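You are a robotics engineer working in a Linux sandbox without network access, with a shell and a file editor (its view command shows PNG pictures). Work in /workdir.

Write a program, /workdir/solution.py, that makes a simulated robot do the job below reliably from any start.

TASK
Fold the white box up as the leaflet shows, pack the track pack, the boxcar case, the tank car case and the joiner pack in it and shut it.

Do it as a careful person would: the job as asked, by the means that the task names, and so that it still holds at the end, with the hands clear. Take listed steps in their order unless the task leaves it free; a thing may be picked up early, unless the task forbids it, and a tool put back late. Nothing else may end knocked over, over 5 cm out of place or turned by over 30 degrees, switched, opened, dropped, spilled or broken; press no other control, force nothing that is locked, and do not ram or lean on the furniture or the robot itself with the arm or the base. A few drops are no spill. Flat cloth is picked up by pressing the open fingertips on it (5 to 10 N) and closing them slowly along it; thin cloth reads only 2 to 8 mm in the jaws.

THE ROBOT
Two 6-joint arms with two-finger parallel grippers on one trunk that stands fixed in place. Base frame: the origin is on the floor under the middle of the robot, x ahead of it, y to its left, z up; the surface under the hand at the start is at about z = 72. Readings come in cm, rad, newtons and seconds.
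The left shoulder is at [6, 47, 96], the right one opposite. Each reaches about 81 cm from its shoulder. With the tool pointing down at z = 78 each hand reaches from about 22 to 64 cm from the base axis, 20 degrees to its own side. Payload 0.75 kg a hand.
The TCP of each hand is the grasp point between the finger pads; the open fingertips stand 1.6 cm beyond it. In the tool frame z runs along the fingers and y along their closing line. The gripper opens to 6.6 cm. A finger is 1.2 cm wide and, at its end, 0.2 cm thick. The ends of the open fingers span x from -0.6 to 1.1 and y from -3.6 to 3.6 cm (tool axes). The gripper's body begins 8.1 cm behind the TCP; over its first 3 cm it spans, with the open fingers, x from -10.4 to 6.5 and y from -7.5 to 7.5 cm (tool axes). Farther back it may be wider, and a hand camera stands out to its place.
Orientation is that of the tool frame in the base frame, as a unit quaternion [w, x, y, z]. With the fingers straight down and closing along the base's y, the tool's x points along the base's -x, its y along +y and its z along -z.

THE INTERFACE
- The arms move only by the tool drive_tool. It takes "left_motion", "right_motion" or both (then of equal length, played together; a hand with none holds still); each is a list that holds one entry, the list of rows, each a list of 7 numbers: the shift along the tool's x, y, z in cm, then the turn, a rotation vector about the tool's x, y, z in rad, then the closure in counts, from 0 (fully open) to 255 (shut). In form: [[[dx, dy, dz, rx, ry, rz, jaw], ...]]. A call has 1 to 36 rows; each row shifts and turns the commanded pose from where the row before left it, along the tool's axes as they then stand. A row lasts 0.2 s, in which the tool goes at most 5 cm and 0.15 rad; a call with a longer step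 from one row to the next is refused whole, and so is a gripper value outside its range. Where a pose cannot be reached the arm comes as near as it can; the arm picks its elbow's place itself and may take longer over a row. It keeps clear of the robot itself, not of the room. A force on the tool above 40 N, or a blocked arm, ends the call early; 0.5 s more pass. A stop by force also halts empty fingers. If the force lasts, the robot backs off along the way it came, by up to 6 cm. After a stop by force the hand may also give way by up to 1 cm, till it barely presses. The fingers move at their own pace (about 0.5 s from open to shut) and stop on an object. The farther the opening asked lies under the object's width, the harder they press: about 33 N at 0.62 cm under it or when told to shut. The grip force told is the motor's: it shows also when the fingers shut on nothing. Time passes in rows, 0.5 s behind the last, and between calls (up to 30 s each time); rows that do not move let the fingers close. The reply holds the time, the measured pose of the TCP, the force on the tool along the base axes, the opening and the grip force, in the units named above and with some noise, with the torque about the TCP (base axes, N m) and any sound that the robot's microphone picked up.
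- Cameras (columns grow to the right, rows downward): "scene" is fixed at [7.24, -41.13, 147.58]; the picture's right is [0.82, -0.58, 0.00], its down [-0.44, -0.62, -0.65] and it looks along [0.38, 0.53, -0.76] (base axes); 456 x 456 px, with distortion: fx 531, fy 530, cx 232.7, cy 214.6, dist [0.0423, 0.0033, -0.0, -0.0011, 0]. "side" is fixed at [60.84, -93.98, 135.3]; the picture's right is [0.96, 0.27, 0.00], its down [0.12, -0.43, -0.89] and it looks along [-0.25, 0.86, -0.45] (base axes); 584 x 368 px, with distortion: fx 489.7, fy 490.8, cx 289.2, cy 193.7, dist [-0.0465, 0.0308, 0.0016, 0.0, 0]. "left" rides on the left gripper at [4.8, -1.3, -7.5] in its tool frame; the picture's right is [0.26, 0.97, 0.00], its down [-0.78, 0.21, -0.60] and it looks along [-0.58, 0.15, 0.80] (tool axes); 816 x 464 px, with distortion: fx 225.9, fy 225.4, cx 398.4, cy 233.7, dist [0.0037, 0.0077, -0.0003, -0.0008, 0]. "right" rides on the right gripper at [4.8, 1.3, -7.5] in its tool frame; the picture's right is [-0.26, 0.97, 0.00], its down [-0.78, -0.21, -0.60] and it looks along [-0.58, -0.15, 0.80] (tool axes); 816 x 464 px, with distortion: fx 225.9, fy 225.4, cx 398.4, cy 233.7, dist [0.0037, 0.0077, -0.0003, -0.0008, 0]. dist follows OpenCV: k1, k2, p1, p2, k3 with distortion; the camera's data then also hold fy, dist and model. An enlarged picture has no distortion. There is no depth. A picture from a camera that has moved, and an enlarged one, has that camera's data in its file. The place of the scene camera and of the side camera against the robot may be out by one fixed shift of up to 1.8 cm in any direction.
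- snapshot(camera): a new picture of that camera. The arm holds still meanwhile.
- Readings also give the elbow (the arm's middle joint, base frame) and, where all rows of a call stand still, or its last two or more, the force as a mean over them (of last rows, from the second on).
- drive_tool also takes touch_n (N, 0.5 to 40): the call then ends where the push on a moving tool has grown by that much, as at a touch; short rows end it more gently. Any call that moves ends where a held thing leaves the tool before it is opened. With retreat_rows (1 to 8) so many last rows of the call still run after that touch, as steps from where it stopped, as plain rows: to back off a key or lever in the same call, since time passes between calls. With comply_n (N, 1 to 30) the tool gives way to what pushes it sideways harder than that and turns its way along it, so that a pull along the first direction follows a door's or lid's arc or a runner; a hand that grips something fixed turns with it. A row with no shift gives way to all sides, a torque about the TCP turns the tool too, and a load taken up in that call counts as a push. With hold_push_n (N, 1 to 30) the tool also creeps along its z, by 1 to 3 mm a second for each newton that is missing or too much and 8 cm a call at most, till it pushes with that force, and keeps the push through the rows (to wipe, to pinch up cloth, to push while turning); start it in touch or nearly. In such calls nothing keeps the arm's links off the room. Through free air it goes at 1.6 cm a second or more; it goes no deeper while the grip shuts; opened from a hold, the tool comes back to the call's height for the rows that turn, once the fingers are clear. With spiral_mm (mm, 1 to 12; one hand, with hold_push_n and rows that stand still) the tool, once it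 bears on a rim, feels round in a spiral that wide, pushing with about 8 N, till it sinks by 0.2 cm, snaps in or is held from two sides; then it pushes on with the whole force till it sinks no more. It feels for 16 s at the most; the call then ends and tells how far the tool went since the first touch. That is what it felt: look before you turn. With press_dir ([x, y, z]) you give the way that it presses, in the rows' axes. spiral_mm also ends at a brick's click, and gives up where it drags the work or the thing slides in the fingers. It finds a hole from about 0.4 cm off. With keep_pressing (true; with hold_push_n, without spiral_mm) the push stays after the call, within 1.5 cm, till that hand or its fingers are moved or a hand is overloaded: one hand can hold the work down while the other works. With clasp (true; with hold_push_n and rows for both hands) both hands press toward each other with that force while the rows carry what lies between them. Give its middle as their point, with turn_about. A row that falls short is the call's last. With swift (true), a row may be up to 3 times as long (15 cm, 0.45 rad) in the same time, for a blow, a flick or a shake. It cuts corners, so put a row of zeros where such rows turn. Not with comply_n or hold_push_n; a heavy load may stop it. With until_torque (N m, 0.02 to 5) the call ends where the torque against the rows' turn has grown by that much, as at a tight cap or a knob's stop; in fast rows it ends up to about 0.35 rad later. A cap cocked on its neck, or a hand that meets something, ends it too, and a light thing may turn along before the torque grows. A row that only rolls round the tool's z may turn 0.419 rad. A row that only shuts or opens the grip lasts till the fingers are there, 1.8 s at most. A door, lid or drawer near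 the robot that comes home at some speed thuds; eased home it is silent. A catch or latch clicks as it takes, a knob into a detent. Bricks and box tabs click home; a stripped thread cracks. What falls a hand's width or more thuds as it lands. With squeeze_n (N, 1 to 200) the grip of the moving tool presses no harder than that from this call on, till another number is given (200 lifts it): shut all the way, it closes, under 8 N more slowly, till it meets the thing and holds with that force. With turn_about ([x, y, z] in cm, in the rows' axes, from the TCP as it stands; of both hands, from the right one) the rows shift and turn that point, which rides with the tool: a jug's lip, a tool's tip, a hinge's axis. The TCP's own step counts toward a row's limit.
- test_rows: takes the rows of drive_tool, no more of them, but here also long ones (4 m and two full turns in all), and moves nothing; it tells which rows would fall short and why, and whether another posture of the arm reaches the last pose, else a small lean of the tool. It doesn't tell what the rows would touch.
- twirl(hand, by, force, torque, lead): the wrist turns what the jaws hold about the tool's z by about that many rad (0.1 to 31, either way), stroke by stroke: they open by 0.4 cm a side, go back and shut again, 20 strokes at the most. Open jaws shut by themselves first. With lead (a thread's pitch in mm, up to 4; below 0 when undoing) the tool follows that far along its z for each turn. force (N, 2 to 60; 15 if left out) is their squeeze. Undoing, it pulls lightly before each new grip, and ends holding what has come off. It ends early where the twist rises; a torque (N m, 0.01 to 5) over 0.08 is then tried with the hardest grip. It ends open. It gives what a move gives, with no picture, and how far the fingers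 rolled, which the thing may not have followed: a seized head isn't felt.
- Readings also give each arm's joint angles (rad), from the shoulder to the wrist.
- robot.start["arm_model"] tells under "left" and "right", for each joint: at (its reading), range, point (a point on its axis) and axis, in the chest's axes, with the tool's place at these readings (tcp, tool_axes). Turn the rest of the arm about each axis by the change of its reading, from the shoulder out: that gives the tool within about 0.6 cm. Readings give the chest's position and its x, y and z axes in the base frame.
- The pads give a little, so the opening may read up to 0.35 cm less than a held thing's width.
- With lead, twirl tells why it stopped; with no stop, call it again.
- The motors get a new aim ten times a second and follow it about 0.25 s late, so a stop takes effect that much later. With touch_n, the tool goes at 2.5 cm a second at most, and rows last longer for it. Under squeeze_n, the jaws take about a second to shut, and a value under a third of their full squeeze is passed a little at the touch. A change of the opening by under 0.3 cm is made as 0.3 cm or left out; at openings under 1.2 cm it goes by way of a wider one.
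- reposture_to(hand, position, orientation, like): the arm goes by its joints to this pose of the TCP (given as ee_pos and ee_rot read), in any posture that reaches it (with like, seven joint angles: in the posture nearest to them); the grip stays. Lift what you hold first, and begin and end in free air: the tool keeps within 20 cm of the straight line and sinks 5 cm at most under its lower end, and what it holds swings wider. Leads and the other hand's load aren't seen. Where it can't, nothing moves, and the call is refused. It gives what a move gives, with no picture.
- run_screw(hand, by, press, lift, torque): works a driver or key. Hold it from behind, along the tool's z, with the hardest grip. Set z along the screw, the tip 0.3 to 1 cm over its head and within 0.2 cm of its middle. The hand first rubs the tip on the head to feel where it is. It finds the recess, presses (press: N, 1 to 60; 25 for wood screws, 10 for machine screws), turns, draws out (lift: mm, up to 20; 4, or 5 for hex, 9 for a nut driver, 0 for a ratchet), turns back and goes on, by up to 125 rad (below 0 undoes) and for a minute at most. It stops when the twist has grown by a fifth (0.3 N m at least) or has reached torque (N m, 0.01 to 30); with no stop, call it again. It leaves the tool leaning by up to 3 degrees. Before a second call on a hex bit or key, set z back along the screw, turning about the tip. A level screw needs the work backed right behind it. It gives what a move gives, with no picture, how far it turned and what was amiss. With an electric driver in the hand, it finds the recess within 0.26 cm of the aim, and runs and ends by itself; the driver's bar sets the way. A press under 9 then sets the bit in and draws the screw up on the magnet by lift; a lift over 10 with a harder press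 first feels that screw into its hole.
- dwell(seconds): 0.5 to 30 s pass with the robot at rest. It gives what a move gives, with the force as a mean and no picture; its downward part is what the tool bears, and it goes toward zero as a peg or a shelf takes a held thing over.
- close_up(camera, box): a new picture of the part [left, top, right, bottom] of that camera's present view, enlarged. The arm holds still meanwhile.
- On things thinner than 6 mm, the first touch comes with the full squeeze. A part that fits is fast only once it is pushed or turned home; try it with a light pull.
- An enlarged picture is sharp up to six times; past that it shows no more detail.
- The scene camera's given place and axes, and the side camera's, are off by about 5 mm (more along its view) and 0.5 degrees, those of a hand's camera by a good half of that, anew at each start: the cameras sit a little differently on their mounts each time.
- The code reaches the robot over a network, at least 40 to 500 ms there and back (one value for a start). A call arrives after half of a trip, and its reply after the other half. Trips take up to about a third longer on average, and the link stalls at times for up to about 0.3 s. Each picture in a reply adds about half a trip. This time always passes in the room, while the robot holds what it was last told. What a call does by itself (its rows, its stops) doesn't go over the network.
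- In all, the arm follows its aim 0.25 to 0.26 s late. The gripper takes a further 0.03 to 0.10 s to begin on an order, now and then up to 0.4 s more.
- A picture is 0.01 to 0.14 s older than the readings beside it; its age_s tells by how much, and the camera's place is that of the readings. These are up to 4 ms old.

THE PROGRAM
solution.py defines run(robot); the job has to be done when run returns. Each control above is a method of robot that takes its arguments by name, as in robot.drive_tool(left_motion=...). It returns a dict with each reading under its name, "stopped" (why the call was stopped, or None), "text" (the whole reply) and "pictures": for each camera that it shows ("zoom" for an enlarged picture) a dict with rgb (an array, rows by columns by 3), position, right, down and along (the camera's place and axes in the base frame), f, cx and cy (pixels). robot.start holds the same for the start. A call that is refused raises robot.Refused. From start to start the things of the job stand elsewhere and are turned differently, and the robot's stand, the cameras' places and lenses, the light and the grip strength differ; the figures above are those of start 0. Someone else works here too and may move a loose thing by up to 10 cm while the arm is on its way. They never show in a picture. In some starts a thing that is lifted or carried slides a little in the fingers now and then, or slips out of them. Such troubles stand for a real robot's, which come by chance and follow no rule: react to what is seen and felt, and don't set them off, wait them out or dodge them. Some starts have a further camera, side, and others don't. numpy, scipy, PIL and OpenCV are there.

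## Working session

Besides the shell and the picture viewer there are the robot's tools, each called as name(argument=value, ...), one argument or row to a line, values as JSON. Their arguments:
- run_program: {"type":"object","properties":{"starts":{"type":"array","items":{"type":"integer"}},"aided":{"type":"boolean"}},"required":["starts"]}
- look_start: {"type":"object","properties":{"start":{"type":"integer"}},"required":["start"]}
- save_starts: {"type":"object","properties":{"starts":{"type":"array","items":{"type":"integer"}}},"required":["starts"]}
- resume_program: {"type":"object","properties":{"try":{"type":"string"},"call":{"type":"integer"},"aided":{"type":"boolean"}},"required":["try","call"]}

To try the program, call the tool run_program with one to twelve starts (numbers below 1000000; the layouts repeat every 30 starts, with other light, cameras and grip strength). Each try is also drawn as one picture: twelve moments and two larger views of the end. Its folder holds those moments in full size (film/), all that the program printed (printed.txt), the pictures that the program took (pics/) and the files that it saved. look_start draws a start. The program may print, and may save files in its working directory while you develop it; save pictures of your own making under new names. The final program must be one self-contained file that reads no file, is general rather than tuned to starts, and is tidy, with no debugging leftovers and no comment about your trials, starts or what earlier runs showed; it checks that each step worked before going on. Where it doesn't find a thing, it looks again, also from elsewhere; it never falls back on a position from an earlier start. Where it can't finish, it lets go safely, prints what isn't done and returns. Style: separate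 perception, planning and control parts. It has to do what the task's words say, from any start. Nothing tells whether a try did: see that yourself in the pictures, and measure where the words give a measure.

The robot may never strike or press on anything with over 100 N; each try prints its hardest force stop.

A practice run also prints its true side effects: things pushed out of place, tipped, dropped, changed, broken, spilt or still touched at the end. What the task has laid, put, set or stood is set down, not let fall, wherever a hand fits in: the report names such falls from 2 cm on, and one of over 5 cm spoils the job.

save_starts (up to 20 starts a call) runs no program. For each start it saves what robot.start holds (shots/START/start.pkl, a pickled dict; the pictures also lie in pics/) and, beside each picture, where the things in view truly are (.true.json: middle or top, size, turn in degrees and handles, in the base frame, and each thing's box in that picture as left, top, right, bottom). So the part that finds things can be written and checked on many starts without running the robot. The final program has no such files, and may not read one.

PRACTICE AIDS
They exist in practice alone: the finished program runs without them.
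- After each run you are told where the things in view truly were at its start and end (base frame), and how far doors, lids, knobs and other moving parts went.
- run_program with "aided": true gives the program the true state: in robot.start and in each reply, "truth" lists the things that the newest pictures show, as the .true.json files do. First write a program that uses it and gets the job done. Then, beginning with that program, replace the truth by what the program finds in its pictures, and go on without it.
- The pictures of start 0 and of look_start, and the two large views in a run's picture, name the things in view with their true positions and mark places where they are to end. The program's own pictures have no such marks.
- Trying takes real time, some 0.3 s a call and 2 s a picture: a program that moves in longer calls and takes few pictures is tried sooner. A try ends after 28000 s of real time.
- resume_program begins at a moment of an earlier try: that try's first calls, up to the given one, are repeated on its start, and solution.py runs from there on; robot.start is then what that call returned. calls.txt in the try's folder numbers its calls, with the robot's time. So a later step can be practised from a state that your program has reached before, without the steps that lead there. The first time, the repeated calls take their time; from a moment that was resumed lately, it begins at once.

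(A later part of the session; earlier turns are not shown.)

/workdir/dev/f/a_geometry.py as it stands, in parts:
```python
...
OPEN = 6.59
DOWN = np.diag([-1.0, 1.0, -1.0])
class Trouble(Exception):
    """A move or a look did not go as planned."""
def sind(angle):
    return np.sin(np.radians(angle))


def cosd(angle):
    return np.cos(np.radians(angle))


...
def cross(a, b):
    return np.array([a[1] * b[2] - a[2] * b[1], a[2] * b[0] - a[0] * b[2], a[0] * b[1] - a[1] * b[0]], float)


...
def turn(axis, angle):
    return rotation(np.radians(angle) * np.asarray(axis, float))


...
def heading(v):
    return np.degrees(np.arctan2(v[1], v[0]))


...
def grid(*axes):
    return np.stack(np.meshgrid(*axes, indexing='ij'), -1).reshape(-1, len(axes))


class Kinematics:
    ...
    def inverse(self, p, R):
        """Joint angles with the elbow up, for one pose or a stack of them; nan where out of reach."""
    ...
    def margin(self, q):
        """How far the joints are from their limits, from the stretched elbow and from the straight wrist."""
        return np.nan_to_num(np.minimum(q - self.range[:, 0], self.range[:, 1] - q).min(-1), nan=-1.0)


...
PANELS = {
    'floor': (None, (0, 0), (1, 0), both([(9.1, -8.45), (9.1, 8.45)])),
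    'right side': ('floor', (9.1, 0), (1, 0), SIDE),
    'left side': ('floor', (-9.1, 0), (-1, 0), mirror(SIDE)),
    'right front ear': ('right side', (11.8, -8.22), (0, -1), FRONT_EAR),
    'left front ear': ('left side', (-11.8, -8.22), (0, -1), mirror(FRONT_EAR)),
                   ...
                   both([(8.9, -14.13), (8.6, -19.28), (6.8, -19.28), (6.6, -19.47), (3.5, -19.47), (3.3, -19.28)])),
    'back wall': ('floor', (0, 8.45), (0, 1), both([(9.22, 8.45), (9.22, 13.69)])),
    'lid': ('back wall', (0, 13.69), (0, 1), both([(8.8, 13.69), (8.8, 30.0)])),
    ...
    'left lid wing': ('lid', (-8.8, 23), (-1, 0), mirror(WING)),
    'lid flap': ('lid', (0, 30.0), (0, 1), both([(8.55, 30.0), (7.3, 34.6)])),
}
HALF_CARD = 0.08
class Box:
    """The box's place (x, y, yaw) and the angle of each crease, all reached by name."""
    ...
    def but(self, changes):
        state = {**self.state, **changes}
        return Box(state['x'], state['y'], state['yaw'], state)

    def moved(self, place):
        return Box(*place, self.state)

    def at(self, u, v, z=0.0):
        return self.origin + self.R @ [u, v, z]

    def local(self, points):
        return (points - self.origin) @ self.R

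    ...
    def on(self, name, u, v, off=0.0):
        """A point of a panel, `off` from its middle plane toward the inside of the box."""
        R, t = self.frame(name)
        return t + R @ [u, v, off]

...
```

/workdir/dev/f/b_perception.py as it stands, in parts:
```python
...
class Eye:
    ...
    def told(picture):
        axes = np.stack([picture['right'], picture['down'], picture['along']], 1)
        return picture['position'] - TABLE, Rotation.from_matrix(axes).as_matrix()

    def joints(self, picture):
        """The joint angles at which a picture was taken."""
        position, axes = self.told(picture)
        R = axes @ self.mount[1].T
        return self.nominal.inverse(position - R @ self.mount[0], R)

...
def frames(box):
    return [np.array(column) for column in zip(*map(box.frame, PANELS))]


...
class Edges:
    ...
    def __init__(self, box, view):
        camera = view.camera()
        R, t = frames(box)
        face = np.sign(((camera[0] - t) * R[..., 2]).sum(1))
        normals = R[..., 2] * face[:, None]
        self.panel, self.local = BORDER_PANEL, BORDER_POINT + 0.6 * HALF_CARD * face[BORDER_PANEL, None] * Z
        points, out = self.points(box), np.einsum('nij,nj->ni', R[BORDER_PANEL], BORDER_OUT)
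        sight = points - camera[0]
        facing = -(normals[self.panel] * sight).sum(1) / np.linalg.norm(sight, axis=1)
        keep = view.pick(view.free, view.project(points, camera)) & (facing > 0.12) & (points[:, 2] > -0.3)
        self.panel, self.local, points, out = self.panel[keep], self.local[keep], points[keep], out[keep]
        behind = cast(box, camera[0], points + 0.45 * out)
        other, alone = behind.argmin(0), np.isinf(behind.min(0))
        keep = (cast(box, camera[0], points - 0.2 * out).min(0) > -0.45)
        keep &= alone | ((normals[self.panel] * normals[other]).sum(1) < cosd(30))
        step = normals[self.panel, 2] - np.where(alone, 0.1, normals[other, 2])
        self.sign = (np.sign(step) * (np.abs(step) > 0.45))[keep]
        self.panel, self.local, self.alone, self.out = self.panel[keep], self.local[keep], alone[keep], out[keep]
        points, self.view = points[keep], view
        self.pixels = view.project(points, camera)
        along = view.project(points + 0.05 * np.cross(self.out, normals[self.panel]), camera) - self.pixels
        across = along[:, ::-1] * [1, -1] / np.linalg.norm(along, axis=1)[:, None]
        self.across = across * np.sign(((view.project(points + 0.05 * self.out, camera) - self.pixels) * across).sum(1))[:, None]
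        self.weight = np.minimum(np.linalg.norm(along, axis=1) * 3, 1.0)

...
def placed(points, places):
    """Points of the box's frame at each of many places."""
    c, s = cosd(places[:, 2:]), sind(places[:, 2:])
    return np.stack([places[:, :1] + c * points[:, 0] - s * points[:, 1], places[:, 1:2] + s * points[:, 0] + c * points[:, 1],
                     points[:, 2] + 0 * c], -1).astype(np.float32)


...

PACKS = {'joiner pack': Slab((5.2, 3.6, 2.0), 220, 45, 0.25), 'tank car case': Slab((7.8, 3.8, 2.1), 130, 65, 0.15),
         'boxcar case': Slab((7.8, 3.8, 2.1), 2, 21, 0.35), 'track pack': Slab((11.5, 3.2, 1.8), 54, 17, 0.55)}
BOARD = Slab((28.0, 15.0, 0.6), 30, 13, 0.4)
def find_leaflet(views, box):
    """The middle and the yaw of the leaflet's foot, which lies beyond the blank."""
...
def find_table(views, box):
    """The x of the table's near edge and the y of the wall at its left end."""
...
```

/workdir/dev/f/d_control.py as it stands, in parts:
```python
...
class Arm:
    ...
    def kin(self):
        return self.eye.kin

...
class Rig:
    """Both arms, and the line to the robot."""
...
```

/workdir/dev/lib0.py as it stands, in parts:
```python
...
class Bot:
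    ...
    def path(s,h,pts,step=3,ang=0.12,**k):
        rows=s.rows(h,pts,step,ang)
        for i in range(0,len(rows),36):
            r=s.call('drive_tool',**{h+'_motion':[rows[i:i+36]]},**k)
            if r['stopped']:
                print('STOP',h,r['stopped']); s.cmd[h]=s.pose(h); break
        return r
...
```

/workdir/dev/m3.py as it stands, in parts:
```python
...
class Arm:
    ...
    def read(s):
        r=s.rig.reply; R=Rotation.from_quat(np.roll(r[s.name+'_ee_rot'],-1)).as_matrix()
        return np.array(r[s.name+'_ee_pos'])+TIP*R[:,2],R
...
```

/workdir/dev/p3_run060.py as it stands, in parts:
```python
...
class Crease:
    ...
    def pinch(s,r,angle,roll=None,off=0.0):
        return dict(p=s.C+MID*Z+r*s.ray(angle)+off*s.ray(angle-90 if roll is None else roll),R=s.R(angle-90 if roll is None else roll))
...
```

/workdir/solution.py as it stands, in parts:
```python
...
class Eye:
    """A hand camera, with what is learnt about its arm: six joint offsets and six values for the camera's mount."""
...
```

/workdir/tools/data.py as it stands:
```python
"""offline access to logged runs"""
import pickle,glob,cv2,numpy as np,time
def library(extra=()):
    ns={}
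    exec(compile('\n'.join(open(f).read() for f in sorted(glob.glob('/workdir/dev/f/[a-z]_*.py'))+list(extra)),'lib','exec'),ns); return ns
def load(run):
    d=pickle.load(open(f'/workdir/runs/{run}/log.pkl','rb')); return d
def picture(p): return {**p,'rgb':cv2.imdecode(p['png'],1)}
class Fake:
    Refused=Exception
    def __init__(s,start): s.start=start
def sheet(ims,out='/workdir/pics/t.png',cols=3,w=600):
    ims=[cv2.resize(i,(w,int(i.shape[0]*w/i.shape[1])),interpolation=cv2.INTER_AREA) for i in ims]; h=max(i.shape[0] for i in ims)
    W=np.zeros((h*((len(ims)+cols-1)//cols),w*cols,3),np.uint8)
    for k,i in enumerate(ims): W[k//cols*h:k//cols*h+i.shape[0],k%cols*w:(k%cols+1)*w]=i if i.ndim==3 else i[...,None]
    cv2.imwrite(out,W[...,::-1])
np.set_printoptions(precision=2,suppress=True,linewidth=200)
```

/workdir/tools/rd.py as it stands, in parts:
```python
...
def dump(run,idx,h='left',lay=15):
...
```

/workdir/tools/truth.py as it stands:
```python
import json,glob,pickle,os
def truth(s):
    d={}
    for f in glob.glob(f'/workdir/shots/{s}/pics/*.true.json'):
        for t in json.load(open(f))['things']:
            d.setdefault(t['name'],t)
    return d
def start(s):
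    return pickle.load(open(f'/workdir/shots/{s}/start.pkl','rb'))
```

```bash
cd /workdir; cat > dev/f/c_planning.py <<'E'
# ======================================================================================================================
# Planning
# ======================================================================================================================

JAW = np.array([(0.9, 0.2, 0), (-0.2, 0.2, 0), (1.7, 1.2, -3.5), (-1.4, 1.2, -3.5), (2.5, 2.3, -7), (-2.5, 2.3, -7)])
BODY = np.r_[grid([-2.4, 2.4], [-7.2, 7.2], [-10.5]), grid([-10.4, 6.5], [-2, 2], [-9.7]), [(-12, 0, -14), (6.5, 0, -13)],
             grid([-3.3, 3.3], [-3.3, 3.3], [-15, -22])]
PLACES = grid(np.arange(28, 57, 1.5), np.arange(-8, 42, 2.0), np.arange(-40, 46, 5.0))
EASY = 2.5


def hand_points(w):
    jaw = JAW + [0, w / 2, 0]
    return np.r_[jaw, jaw * [1, -1, 1], BODY]


def leaning(box, lean, side=0.0):
    """Closing along v, with the fingers pointing toward +v by `lean` and toward +u by `side`."""
    return box.R @ turn(Y, -side) @ turn(X, lean) @ DOWN


def outward(arm, p, tilt, spin=0.0):
    """With the fingers pointing away from the arm's shoulder by `tilt`."""
    return turn(Z, heading(p - arm.kin.shoulder)) @ turn(Y, -tilt) @ DOWN @ turn(Z, spin)


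def lifted(goal, height):
    return {**goal, 'p': goal['p'] + height * Z}


def backed(goal, distance):
    return {**goal, 'p': goal['p'] - distance * goal['R'][:, 2]}


class Way:
    """One way for the hands to do a step. `poses` lists, arm by arm, the poses that decide whether it can be done."""

    cost = 0.0

    def __init__(self, **choices):
        vars(self).update(choices)

    @classmethod
    def all(cls, **choices):
        return [cls(**dict(zip(choices, values))) for values in itertools.product(*choices.values())]


class Drag(Way):
    """The open fingertips press on the flat blank to drag it."""

    def pose(self, box, z=0.1):
        p = box.at(0, 5, z)
        return dict(p=p, R=outward(self.arm, box.at(0, 5) * self.facing, 0) if False else box.R @ turn(Z, self.spin) @ DOWN, w=OPEN)

    def poses(self, box):
        return [(self.arm, [self.pose(box, 6), self.pose(box)])]


class Pinch(Way):
    """The jaws hold a standing side wall (`side` is 1 for the right one); `roll` lifts that side of the box."""

    @property
    def cost(self):
        return abs(self.lean) / 60 + 0.2 * (self.arm.name == 'right')

    def pose(self, box, z=3.3, roll=0.0):
        raised = turn(box.R[:, 1], -self.side * roll)
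        return dict(p=box.at(-9.1 * self.side, self.v) + raised @ box.R @ [18.2 * self.side, 0, z],
                    R=raised @ box.R @ turn(X, self.lean) @ tool(self.flip * X))

    def poses(self, box):
        return [(self.arm, [dict(self.pose(box, z), w=3.0) for z in (7.5, 3.3)])]


class Straddle(Way):
    """One fingertip holds the card down inside a crease that lies on the table; the other one bends the flap up."""

    @property
    def cost(self):
        return abs(self.along) / 20 + 0.8 * (self.arm.name == 'right')

    def aim(self, box):
        _, pivot, out, outline = PANELS[self.name]
        self.length = ((np.array(outline) - pivot) @ out).max()
        self.out = box.R @ [*out, 0]
        self.axis = cross(self.out, Z)
        self.crease = box.at(*pivot) + self.along * self.axis
        return self

    def tool(self, roll):
        return turn(self.axis, roll) @ tool(self.flip * self.out)

    def pose(self, inside, roll, span, z=0.0):
        """The inner fingertip stands `inside` the crease, the outer one `span` from it along the ray at `roll`."""
        ray = turn(self.axis, roll) @ self.out
        return dict(p=self.crease - inside * self.out + z * Z + ray * span / 2, R=self.tool(roll))

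    def poses(self, box):
        self.aim(box)
        keys = (0.7, -3, OPEN, 7), (0.7, -3, OPEN, 0), (1.2, 23, 6, 0), (1.2, 46, 5.8, 0), (3.3, 46, 1, 0)
        return [(self.arm, [dict(self.pose(*key), w=key[2]) for key in keys])]


class Pin(Way):
    """The shut fingertips hold the flat front flap down, away from the ears on `side`."""

    @property
    def cost(self):
        return self.tilt / 100

    def pose(self, box):
        R = box.R @ turn(Z, self.toward) @ turn(Y, -self.tilt) @ DOWN
        return dict(p=box.at(-6 * self.side, -17.5, 0.2), R=R, w=0.0)

    def poses(self, box):
        return [(self.arm, [lifted(self.pose(box), 6), self.pose(box)])]


class Twist(Way):
    """The jaws hold an ear from above and swing it round its crease."""

    @property
    def name(self):
        return f"{'right' if self.side > 0 else 'left'} {'back' if self.end > 0 else 'front'} ear"

    def pose(self, box, angle, z=3.3):
        way = box.R @ [-self.side * sind(angle), self.end * cosd(angle), 0]
        return dict(p=box.at(9.1 * self.side, 8.22 * self.end, z) + 4.3 * way, R=tool(self.flip * cross(Z, way)))

    def poses(self, box):
        return [(self.arm, [dict(self.pose(box, *key), w=2.5) for key in ((-30, 7.5), (-30,), (30,), (95,), (160,))])]


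class Curl(Way):
    """The left hand holds the box by its right wall; the right one curls the front flap over and squeezes it home.

    Each key: the share of the way from the box's first place to its second, u and v (from the crease) and z of the
    inner fingertip, the tool's lean and side tilt, and the opening.
    """

    UNDER = (0, 5.5, -12.5, 2.0, 45, 0, 0), (0, 5.5, -9.9, 2.0, 45, 0, 0)
    RISE = (0, 5, -9, 3, 45, 0, 0), (0.15, 4, -7.5, 4.3, 45, 0, 0), (0.4, 3, -5.5, 6.2, 45, 0, 1.5), (0.7, 1.5, -3, 7.8, 45, 0, 3)
    OVER = ((1, 0, -0.3, 8.6, 45, 0, 4.6), (1, 0, 1.4, 8.3, 45, 0, 4.6), (1, 0, 2.8, 7.3, 45, 0, 4.6),
            (1, 0, 3.5, 5.4, 40, 0.23, 4.7), (1, 0, 3.3, 3.8, 25, 0.55, 3.75), (1, 0, 2.9, 2.4, 10, 0.9, 3.05),
            (1, 0, 2.4, 1.8, 0, 1, 2.5))
    TILT = 16

    @property
    def cost(self):
        return abs(self.tilt - 22) / 15 + self.pinch.cost

    def pose(self, box, key):
        _, u, v, z, lean, side, w = key
        R = leaning(box, lean, side * self.tilt)
        return dict(p=box.at(u, v - 8.45, z) - R[:, 1] * w / 2, R=R, w=w)

    def jaws(self, box, w, z):
        return self.pose(box, (1, 0, w - 0.08, z, 0, 1, w))

    def poses(self, box):
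        if self.first:
            held = [dict(self.pinch.pose(box, 7.5), w=3.0)] + [dict(self.pinch.pose(box, roll=r), w=0.0) for r in (0, self.TILT)]
            return [(self.pinch.arm, held), (self.arm, [self.pose(box, key) for key in self.UNDER])]
        keys = [self.pose(box, key) for key in self.OVER[::2]] + [self.jaws(box, 2.5, 0.9)]
        return [(self.pinch.arm, [dict(self.pinch.pose(box, z), w=3.0) for z in (3.3, 7.5)]), (self.arm, keys)]


class Lid(Way):
    """A way in which the left hand's shut fingertips push the lid from behind."""

    @staticmethod
    def push(box, wall, lid, clear=0.0):
        lean = np.interp(wall + lid, [30, 90, 180], [-62, -50, -25])
        return dict(p=box.but({'back wall': wall, 'lid': lid}).on('lid', 0, 27, -0.2 - clear), R=leaning(box, lean), w=0.0)

    def behind(self, box):
        """Where these fingertips come down, beyond the lid's end."""
        return dict(self.push(box, 0, 0), p=box.at(0, 37, 4.5))


class Scoop(Lid):
    """The right hand pitches the box by its front wall, so that the left one gets under the lid."""

    PITCH = 16

    @property
    def cost(self):
        return abs(self.tilt - 25) / 15

    def clamp(self, box, pitch=0.0, z=2.8):
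        pitched = turn(box.R[:, 0], pitch)
        return dict(p=box.at(0, -8.5) + pitched @ box.R @ [0, 0.3, z], R=pitched @ leaning(box, 0, self.tilt))

    def poses(self, box):
        pushes = [self.behind(box)] + [self.push(box, *key) for key in ((20, 0), (55, 0), (90, 0), (90, 25))]
        clamps = [dict(self.clamp(box, *key), w=2.5) for key in ((0, 7.5), (0, 2.8), (self.PITCH, 2.8))]
        return [(self.left, pushes), (self.right, clamps)]


class Shut(Lid):
    """The left hand lowers the lid and straddles its hinge; the right one bends the tuck flap in and presses.

    `gape` is the lid's angle above the level.
    """

    @property
    def cost(self):
        return self.tilt / 25

    def stop(self, box, v=-8.7, z=3.6):
        return dict(p=box.at(0, v, z), R=leaning(box, 50), w=0.0)

    @staticmethod
    def hinge(box, gape=20):
        shape = box.but({'back wall': 87, 'lid': 93 - gape})
        front, rear = shape.on('lid', 0, 19, -HALF_CARD), shape.on('back wall', 0, 12.05, -HALF_CARD)
        _, v, z = (front - rear) @ box.R
        return dict(p=(front + rear) / 2, R=leaning(box, -np.degrees(np.arctan2(z, -v))), w=np.hypot(v, z))

    def astride(self, box, lean, w):
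        """With the front fingertip where `hinge` has it."""
        goal, R = self.hinge(box), leaning(box, lean)
        return dict(p=goal['p'] - goal['R'][:, 1] * goal['w'] / 2 + R[:, 1] * w / 2, R=R, w=w)

    def vee(self, box, gape, tuck, wall=86.3):
        shape = box.but({'back wall': wall, 'lid': 180 - wall - gape, 'lid flap': tuck})
        top, front = shape.on('lid', 0, 27, -HALF_CARD), shape.on('lid flap', 0, 32.8, -HALF_CARD)
        _, v, z = (top - front) @ box.R
        R = box.R @ turn(X, np.degrees(np.arctan2(z, v))) @ turn(Y, -self.tilt) @ DOWN
        return dict(p=(top + front) / 2, R=R, w=np.hypot(v, z))

    def press(self, box, lean, w, sink=0.0):
        """With the upper fingertip where the last `vee` has it."""
        goal, R = self.vee(box, 11.5, 106), box.R @ turn(X, lean) @ turn(Y, -self.tilt) @ DOWN
        return dict(p=goal['p'] + goal['R'][:, 1] * goal['w'] / 2 - R[:, 1] * w / 2 - sink * Z, R=R, w=w)

    def poses(self, box):
        pushes = [self.push(box, *key) for key in ((30, 0, 2), (90, 0), (90, 40), (90, 74))]
        pushes += [self.astride(box, -8, 0.0), self.astride(box, -8, OPEN), self.hinge(box)]
        tucks = [self.stop(box, -10.5, 4.5), self.stop(box), self.vee(box, 20, 50), self.vee(box, 11.5, 106)]
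        return [(self.left, pushes), (self.right, tucks + [self.press(box, 15, 6.5, 2.3)])]


class Stow(Way):
    """A pack is taken with the fingers leaning along its length, and set down at its spot (u, v, turn) in the box."""

    SPOTS = {'joiner pack': (2.3, 4.0, 0), 'tank car case': (4.7, -2.5, 90), 'boxcar case': (-0.2, -2.5, 90),
             'track pack': (-5.0, 0.0, 90)}
    DEPTH, CARRY = 0.75, 11.5

    @property
    def spot(self):
        return np.array(self.SPOTS[self.name]) * [1, self.mirror, 1]

    @property
    def width(self):
        return PACKS[self.name].size[1 if self.spot[2] else 0]

    @property
    def cost(self):
        swept = abs(self.spot[1] - np.sign(self.lean) * (4.5 * sind(abs(self.lean)) + 2) / cosd(self.lean))
        return abs(self.lean) / 100 + abs(self.roll) / 12 + 9 * (swept > 7.6)

    def take(self, place, base):
        R = turn(Z, place[2] - self.spot[2] + self.half) @ turn(Y, self.roll) @ turn(X, self.lean) @ tool(self.flip * X)
        height = base + max(self.DEPTH, 0.3 + abs(sind(self.roll)) * (self.width + 2) / 2)
        return dict(p=np.r_[place[:2], height], R=R, w=min(OPEN, self.width + 2.2))

    def put(self, box):
        return dict(p=box.at(*self.spot[:2], self.take(np.zeros(3), 2 * HALF_CARD)['p'][2]),
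                    R=box.R @ turn(X, self.lean) @ tool(self.flip * X))

    def poses(self, box):
        return [(self.arm, [dict(lifted(self.put(box), z), w=self.width + 0.8) for z in (self.CARRY, 0)])]


class Room:
    """What stands around the work: the table's edge, the wall, the leaflet, the board, the packs and the robot's deck."""

    def __init__(self, edge, wall, leaflet):
        self.edge, self.wall, self.leaflet, self.slabs = edge, wall, Box(*leaflet), {}

    def gaps(self, points, ignore=()):
        """Roughly how far each point is from the nearest of these things."""
        x, y, z = np.moveaxis(points, -1, 0)
        a, b, _ = np.moveaxis(self.leaflet.local(points), -1, 0)
        gaps = [np.maximum(x - 18, z - 11.7) + 9 * (z < 5.8) * (x > 8), self.wall - y,
                np.maximum(np.maximum(0.45 * z - 0.9 * a, np.abs(b) - 21), z - 26.5)]
        for name, (place, base) in self.slabs.items():
            if name not in ignore:
                length, width, height = PACKS.get(name, BOARD).size
                a, b, _ = np.moveaxis(np.abs(Box(*place).local(points)), -1, 0)
                gaps.append(np.maximum(np.maximum(a - length / 2, b - width / 2), 2 * (z - base - height)))
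        return np.min(gaps, 0)

    def ease(self, arm, p, R, w, ignore=()):
        """How much room an arm has in each of a stack of poses: cm, or tenths of a rad at its joints. And the joints."""
        q = arm.kin.inverse(p, R)
        ease = np.minimum(10 * arm.kin.margin(q), EASY)
        fine = ease > -0.5
        points = p[fine][:, None] + hand_points(w) @ np.swapaxes(R[fine], 1, 2)
        footing = np.where(points[..., 2] < 0.5, points[..., 0] - self.edge, EASY)
        ease[fine] = np.minimum(ease[fine], np.minimum(self.gaps(points, ignore), footing).min(1, initial=EASY))
        return ease, q

    def rate(self, way, box, places):
        """How well a way would do with the box at each of these places."""
        ratings, spins = np.full(len(places), EASY), Rotation.from_euler('z', places[:, 2:], degrees=True).as_matrix()
        for arm, goals in way.poses(box.moved((0, 0, 0))):
            last = np.full((len(places), 6), np.nan)
            for goal in goals:
                live = np.flatnonzero(ratings > -0.5)
                p = spins[live] @ goal['p'] + places[live] * [1, 1, 0]
                ease, q = self.ease(arm, p, spins[live] @ goal['R'], goal['w'])
                ratings[live] = np.minimum(ratings[live], np.where((np.abs(q - last[live]) > 2.3).any(1), -1, ease))
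                last[live] = q
        return np.where(ratings > 0, ratings * (1 - way.cost / EASY), ratings - way.cost) - 9 * (way.cost >= EASY)

    def best(self, ways, box, places):
        return np.max([self.rate(way, box, places) for way in ways], 0)

    def choose(self, ways, box):
        ratings = [self.rate(way, box, box.place[None])[0] for way in ways]
        if max(ratings) < 0:
            raise Trouble('no hand can reach the work')
        return ways[np.argmax(ratings)]

    def space(self, box, places):
        """How much room the box itself has at each place."""
        flat = box.moved((0, 0, 0))
        R, t = frames(flat)
        points = (t[BORDER_PANEL] + np.einsum('nij,nj->ni', R[BORDER_PANEL], BORDER_POINT))[::3]
        return np.minimum(self.gaps(placed(points, places)).min(1), places[:, 0] - self.edge - 4)

    def site(self, box, needs, movers, near=None):
        """Where to have the box, so that each need can be met by one of its ways. A mover has to get it there."""
        near = box.place if near is None else near
        places = np.r_[[box.place], PLACES]
        if isinstance(movers[0], Drag):
            places = np.r_[[box.place], grid(np.unique(PLACES[:, 0]), np.unique(PLACES[:, 1]), [box['yaw']])]
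        ratings = np.full(len(places), EASY)
        for ways in needs:
            ratings = np.minimum(ratings, self.best(ways, box, places))
            keep = (ratings > 0) | (np.arange(len(places)) == 0)
            places, ratings = places[keep], ratings[keep]
        starts = [self.rate(way, box, places[:1])[0] for way in movers]
        reach = np.max([np.minimum(start, self.rate(way, box, places)) for way, start in zip(movers, starts) if start > 0]
                       or [0 * ratings - 1], 0)
        here = min(ratings[0], self.space(box, places[:1])[0] + 1)
        ratings = np.min([ratings, 2 * reach, self.space(box, places), self.space(box, (places + box.place) / 2) + 1], 0)
        ratings[0] = here
        merit = np.minimum(ratings, 2) - np.linalg.norm((places - near) * [1, 1, 0.3], axis=1) / 40
        merit[0] += 0.7 * (here > 0.5)
        if ratings.max() <= 0:
            raise Trouble('there is no room for the next step')
        return places[np.argmax(np.where(ratings > 0, merit, -np.inf))]


E
python3 - <<'E'
s=open('/workdir/dev/f/c_planning.py').read()
s=s.replace('''        p = box.at(0, 5, z)
        return dict(p=p, R=outward(self.arm, box.at(0, 5) * self.facing, 0) if False else box.R @ turn(Z, self.spin) @ DOWN, w=OPEN)
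''','''        return dict(p=box.at(0, 5, z), R=box.R @ turn(Z, self.spin) @ DOWN, w=OPEN)
''')
open('/workdir/dev/f/c_planning.py','w').write(s)
E
cat > dev/v11.py <<'E'
"""rough rooms of all 30 layouts from the start pictures"""
import sys; sys.path.insert(0,'/workdir/tools')
from data import *
from truth import truth,start
L=library(); globals().update(L)
class Fixed(View):
    def __init__(s,p):
        s.picture=p; s.rgb=cv2.GaussianBlur(p['rgb'].astype(np.float32),(0,0),0.8); s.light=np.log(s.rgb.mean(2)+5); s.broad=s.light; s.warmth=np.log((s.rgb[...,0]+15)/(s.rgb[...,2]+15)); s.free=s.light>np.log(60); s.free[[0,-1]]=s.free[:,[0,-1]]=False
        s.eye=type('E',(),dict(grey=np.array([130,121,113.])))
    def camera(s,shake=None): return Eye.told(s.picture)
out={};ims=[]
from v7 import mosaic
import warnings; warnings.simplefilter('ignore')
for n in range(30):
    st=start(n); T=truth(n); V=[Fixed(st['pictures'][c]) for c in('scene','side') if c in st['pictures']]; box=Box(*T['white box']['centre'][:2],T['white box']['yaw'])
    leaf=find_leaflet(V,box); edge,wall=find_table(V,box); P={k:np.r_[T[k]['centre'][:2],T[k]['yaw']] for k in PACKS if k in T}
    board=np.r_[T['packing board']['centre'][:2],T['packing board']['yaw']+90] if 'packing board' in T else np.r_[np.mean([p[:2] for p in P.values()],0),P['track pack'][2]+90]
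    out[n]=dict(box=box.place,leaf=leaf,edge=edge,wall=wall,board=board,packs=P); print(n,box.place,leaf,edge,wall,board,len(P))
pickle.dump(out,open('dev/rooms.pkl','wb'))
E
python3 dev/v11.py
```

```text
0 [40.9 17.2 -7. ] [62.65  7.5   7.5 ] 21.65 73.5 [ 43.8 -13.5  -6. ] 4
1 [41.6 10.6 13. ] [63.1 16.  -3. ] 12.65 68.0 [ 35.5 -21.2  26. ] 4
2 [40.1 28.5 29. ] [ 63.6  35.  -12.5] 14.4 81.5 [ 43.3  -8.  -14. ] 4
3 [ 47.4  24.8 -11. ] [67.4 17.5 -5. ] 27.65 84.5 [44.  -4.4 -9. ] 4
4 [47.  20.9 16. ] [67.5 20.  -3. ] 24.15 79.0 [ 43.  -11.8   5. ] 4
5 [ 33.8  22.3 -21. ] [60.3 29.   2.5] 14.65 79.0 [ 41.3  -7.9 204. ] 4
6 [32.6 26.6 33. ] [57.1 31.  12. ] 19.4 -18.0 [ 43.8  -8.7 220. ] 4
7 [ 42.2  20.7 -16. ] [63.45  8.    4.5 ] 23.4 73.5 [ 43.3 -16.8 173. ] 4
8 [ 41.2   6.9 -11. ] [60.2 25.   1. ] 21.65 74.0 [ 48.8 -17.7 160. ] 4
9 [39.1 21.7 -8. ] [63.35 24.   -5.  ] 24.9 79.5 [ 42.5 -11.1  -4. ] 4
10 [36.   9.5  1. ] [59.75 23.    6.5 ] 21.9 70.0 [ 48.8 -22.4  -4. ] 4
11 [37.3 34.9 32. ] [57.55 40.    2.5 ] 20.9 87.0 [ 40.4  -2.9 205. ] 4
12 [43.6 21.5 -7. ] [90.35  1.   -0.5 ] 22.9 80.5 [ 49.3 -13.7  88. ] 4
13 [48.8 28.7 -4. ] [75.3 28.  -1. ] 30.65 76.5 [ 51.7  -9.3 158. ] 4
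14 [ 31.1  34.9 -16. ] [55.35 39.    4.  ] 16.4 89.5 [ 44.92  -3.35 163.  ] 4
15 [36.1 13.2 12. ] [63.35  8.5  -1.5 ] 21.15 76.5 [ 39.  -18.2  -3. ] 4
16 [47.1 30.4 -1. ] [74.6 16.5  7.5] 13.4 82.5 [52.   -6.25  2.  ] 4
17 [48.5 27.7  4. ] [ 93.75 -11.5   -1.  ] 24.65 76.5 [53.2 -8.3 97. ] 4
18 [39.  25.4  4. ] [63.25 34.    0.  ] 22.15 88.0 [37.3 -7.8 31. ] 4
19 [32.1 18.4 13. ] [63.6 18.   1.5] 15.65 73.5 [ 43.08 -10.72 211.  ] 4
20 [50.6 23.8  6. ] [69.6 30.   2.5] 25.9 80.5 [ 53.1  -7.5 160. ] 4
21 [ 45.4  22.8 -23. ] [68.15 17.    1.  ] 13.9 81.0 [ 48.8  -7.4 206. ] 4
22 [48.7 25.7 20. ] [76.95 26.   -2.  ] 18.4 -18.0 [ 51.85  -8.4  -16.  ] 4
23 [48.2 18.5 -8. ] [70.95 28.   -3.  ] 9.15 71.0 [ 50.9 -15.1  -3. ] 4
24 [42.   7.1 14. ] [65.  10.5 -1.5] 26.15 63.5 [ 54.4 -25.5 187. ] 4
25 [37.4 16.9 18. ] [61.4 15.5 -4. ] 17.15 -18.0 [ 43.2 -12.9 176. ] 4
26 [40.8 16.3 17. ] [66.55 14.   -4.5 ] 12.4 70.0 [ 54.6 -23.1 195. ] 4
27 [42.8 18.1 13. ] [65.55 23.5   2.  ] 21.65 77.5 [ 41.7 -11.8  -5. ] 4
28 [42.2 14.6 12. ] [70.2 14.5  1.5] 27.4 67.0 [ 47.1 -19.9  10. ] 4
29 [42.8 32.2  0. ] [69.05 30.5   0.5 ] 23.15 83.0 [ 42.1  -6.6 137. ] 4
```

```bash
cd /workdir; cat >> dev/f/c_planning.py <<'E'
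class Repertoire:
    """All the ways to choose from, step by step."""

    def __init__(self, left, right):
        self.left, self.right, self.arms = left, right, (left, right)

    def movers(self, box):
        sides = [side for side, name in ((1, 'right side'), (-1, 'left side')) if box[name] > 70]
        if not sides:
            return Drag.all(arm=self.arms, spin=(0, 90, 180, 270))
        return Pinch.all(arm=self.arms, side=sides, v=(-4, 4), lean=(0, -25, 25), flip=(1, -1))

    def straddles(self, name):
        span = 5 if name == 'lid flap' else 3
        return Straddle.all(arm=self.arms, name=[name], along=(0, -span, span), flip=(1, -1))

    def twists(self, side, end):
        return Twist.all(arm=[self.left], side=[side], end=[end], flip=(1, -1))

    def pins(self, side):
        return Pin.all(arm=[self.right], side=[side], toward=(45, 70), tilt=(20, 35, 48))

    def curls(self, first, pinches=None):
        pinches = pinches or Pinch.all(arm=[self.left], side=[1], v=[3], lean=[0], flip=(1, -1))
        return Curl.all(arm=[self.right], first=[first], pinch=pinches, tilt=(22,) if first else (22, 30))

    def scoops(self):
        return Scoop.all(left=[self.left], right=[self.right], tilt=(25, 35))

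    def shuts(self):
        return Shut.all(left=[self.left], right=[self.right], tilt=(0, 12, 24))

    def stows(self, name, mirror):
        return Stow.all(arm=self.arms, name=[name], mirror=[mirror], lean=(0, 15, -15, 30, -30), flip=(1, -1),
                        half=(0, 180), roll=(0, 8, -8, 16, -16))


E
cat > dev/v12.py <<'E'
import sys; sys.path.insert(0,'/workdir/tools')
from data import *
from truth import start
L=library(); globals().update(L)
ROOMS=pickle.load(open('/workdir/dev/rooms.pkl','rb'))
def room_of(n):
    r=ROOMS[n]; leaf=r['leaf'].copy()
    if n in(12,17): leaf=np.array([r['box'][0]+25,25,0])
    edge=r['edge'] if 37<leaf[0]-r['edge']<45 else leaf[0]-41
    room=Room(edge,r['wall'] if r['wall']>60 else 75,leaf); room.slabs={'board':(r['board'],0),**{k:(p,0.6) for k,p in r['packs'].items()}}
    return room,Box(*r['box'])
def takeable(room,ways,name):
    place,base=room.slabs[name]; out=[]
    for w in ways:
        if w.cost>=EASY: continue
        g=w.take(place,base); e=min(room.ease(w.arm,(g['p']+z*Z)[None],g['R'][None],g['w'],[name,'board'])[0][0] for z in(0,w.CARRY))
        if e>0: out.append((e*(1-w.cost/EASY),w))
    return out
if __name__=='__main__':
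  rig=Rig(Fake(start(0))); rep=Repertoire(*rig.arms)
  for n in map(int,sys.argv[1:]):
    room,box=room_of(n); line=f'{n:2d} {box.place.round().astype(int)}'; t0=time.time()
    def stage(tag,needs,after={},near=None):
        global box,line
        try:
            p=room.site(box,needs,rep.movers(box),near); moved=np.abs(p-box.place).max()>0; box=box.moved(p)
            r=min(room.best(w,box,box.place[None])[0] for w in needs); w=room.choose(needs[0],box)
            line+=f" |{tag}{'R' if tag[0] in 'rlwt' and w.arm.name=='right' else ''} {'%d,%d,%d'%tuple(p) if moved else '='} {r:.1f}"
        except Trouble as e: line+=f' |{tag} FAIL'
        box=box.but(after)
    stage('rs',[rep.straddles('right side')],{'right side':90,'right front ear':-25,'right back ear':-25})
    stage('ls',[rep.straddles('left side')],{'left side':90,'left front ear':-25,'left back ear':-25})
    for s,nm in((1,'right'),(-1,'left')): stage('e',[rep.twists(s,1),rep.twists(s,-1),rep.pins(s)],{nm+' front ear':90,nm+' back ear':90})
    stage('F0',[rep.curls(True)],{'front wall':90,'wall top':90,'inner wall':90}); stage('F1',[rep.curls(False)])
    stage('wr',[rep.straddles('right lid wing')],{'right lid wing':99}); stage('wl',[rep.straddles('left lid wing')],{'left lid wing':99}); stage('t',[rep.straddles('lid flap')],{'lid flap':50})
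    stage('S',[rep.scoops(),rep.shuts()],{'back wall':37,'lid':8})
    ok={}
    for m in(1,-1):
        needs=[list({(w.arm,w.lean,w.flip):w for _,w in sorted(takeable(room,rep.stows(k,m),k),key=lambda t:t[0])}.values()) for k in PACKS]
        if all(needs): ok[m]=needs
    if ok:
        m=max(ok,key=lambda m:min(room.best(w,box,box.place[None])[0] for w in ok[m])); stage('P%d'%m,ok[m]); line+=''.join(room.choose(w,box).arm.name[0] for w in ok[m]) if 'FAIL' not in line[-5:] else ''
    else: line+=' |P NOPICK'
    stage('C',[rep.shuts()])
    print(line,'%.0fs'%(time.time()-t0),flush=True)
E
(python3 dev/v12.py 15 11 14 24 > /tmp/a.txt 2>&1 &) ; python3 dev/v12.py 13 8 29 6; sleep 3; cat /tmp/a.txt
```

```text
13 [49 29 -4] |rs 46,30,-4 2.1 |ls 47,34,15 2.0 |e 40,28,0 2.1 |e 44,24,-15 1.7 |F0 = 2.1 |F1 37,14,20 1.3 |wr = 1.5 |wl 41,18,-15 2.0 |t = 2.5 |S 37,14,0 1.0 |P1 37,14,-15 1.0lrrr |C 37,12,15 1.9 15s
 8 [ 41   7 -11] |rs 38,22,-11 2.3 |ls = 1.4 |e = 2.2 |e = 1.3 |F0 = 2.3 |F1 34,12,0 2.0 |wr 37,6,10 2.2 |wl 40,6,0 2.2 |t = 2.5 |S = 2.5 |P1 34,6,-10 1.9rrrr |C = 1.5 16s
29 [43 32  0] |rs = 2.1 |ls 46,32,0 2.0 |e 35,30,5 2.0 |e 38,30,-20 1.3 |F0 37,30,-10 2.0 |F1 32,18,20 0.6 |wr 40,20,-20 2.1 |wl = 2.0 |t = 2.5 |S 32,18,0 0.3 |P1 32,18,-10 0.1lrrl |C 32,18,0 0.3 15s
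 6 [33 27 33] |rs 38,26,33 2.5 |ls = 2.5 |e 38,28,10 2.1 |e 37,26,0 1.3 |F0 = 1.8 |F1 34,12,5 2.1 |wr 41,14,25 2.0 |wl 46,16,20 1.6 |t = 2.2 |S 32,12,5 2.4 |P-1 32,12,-20 2.1rlll |C 32,12,-5 2.3 14s
15 [36 13 12] |rs = 2.5 |ls 40,16,15 2.0 |e 37,22,0 2.3 |e = 1.3 |F0 = 2.5 |F1 34,12,5 2.1 |wr 38,8,15 2.2 |wl 41,8,5 2.1 |t = 2.5 |S = 2.0 |P1 37,2,0 2.0rrrr |C = 2.5 17s
11 [37 35 32] |rs = 2.4 |ls = 2.3 |e 35,30,10 2.0 |e 37,28,-10 1.3 |F0 = 1.9 |F1 29,14,10 2.0 |wr 28,32,-30 2.0 |wl = 1.8 |t = 2.4 |S 32,16,5 1.1 |P1 = 1.8llll |C = 1.1 17s
14 [ 31  35 -16] |rs 28,26,-16 0.9 |ls 40,32,10 2.2 |e 35,30,10 2.0 |e 37,28,-5 1.3 |F0 = 2.1 |F1 31,18,15 0.6 |wr 28,38,-20 2.0 |wl 28,38,-25 2.2 |t = 2.2 |S 31,18,0 0.5 |P1 = 0.7llrl |C = 0.6 13s
24 [42  7 14] |rs 40,10,14 2.0 |ls 43,12,35 2.0 |e 38,24,5 2.2 |e = 1.3 |F0 37,24,0 2.3 |F1 34,12,5 2.1 |wr 38,8,15 2.2 |wl 41,8,-5 2.1 |t = 2.5 |S 41,2,-5 2.2 |P1 = 1.0rrrr |C = 2.5 14s
```

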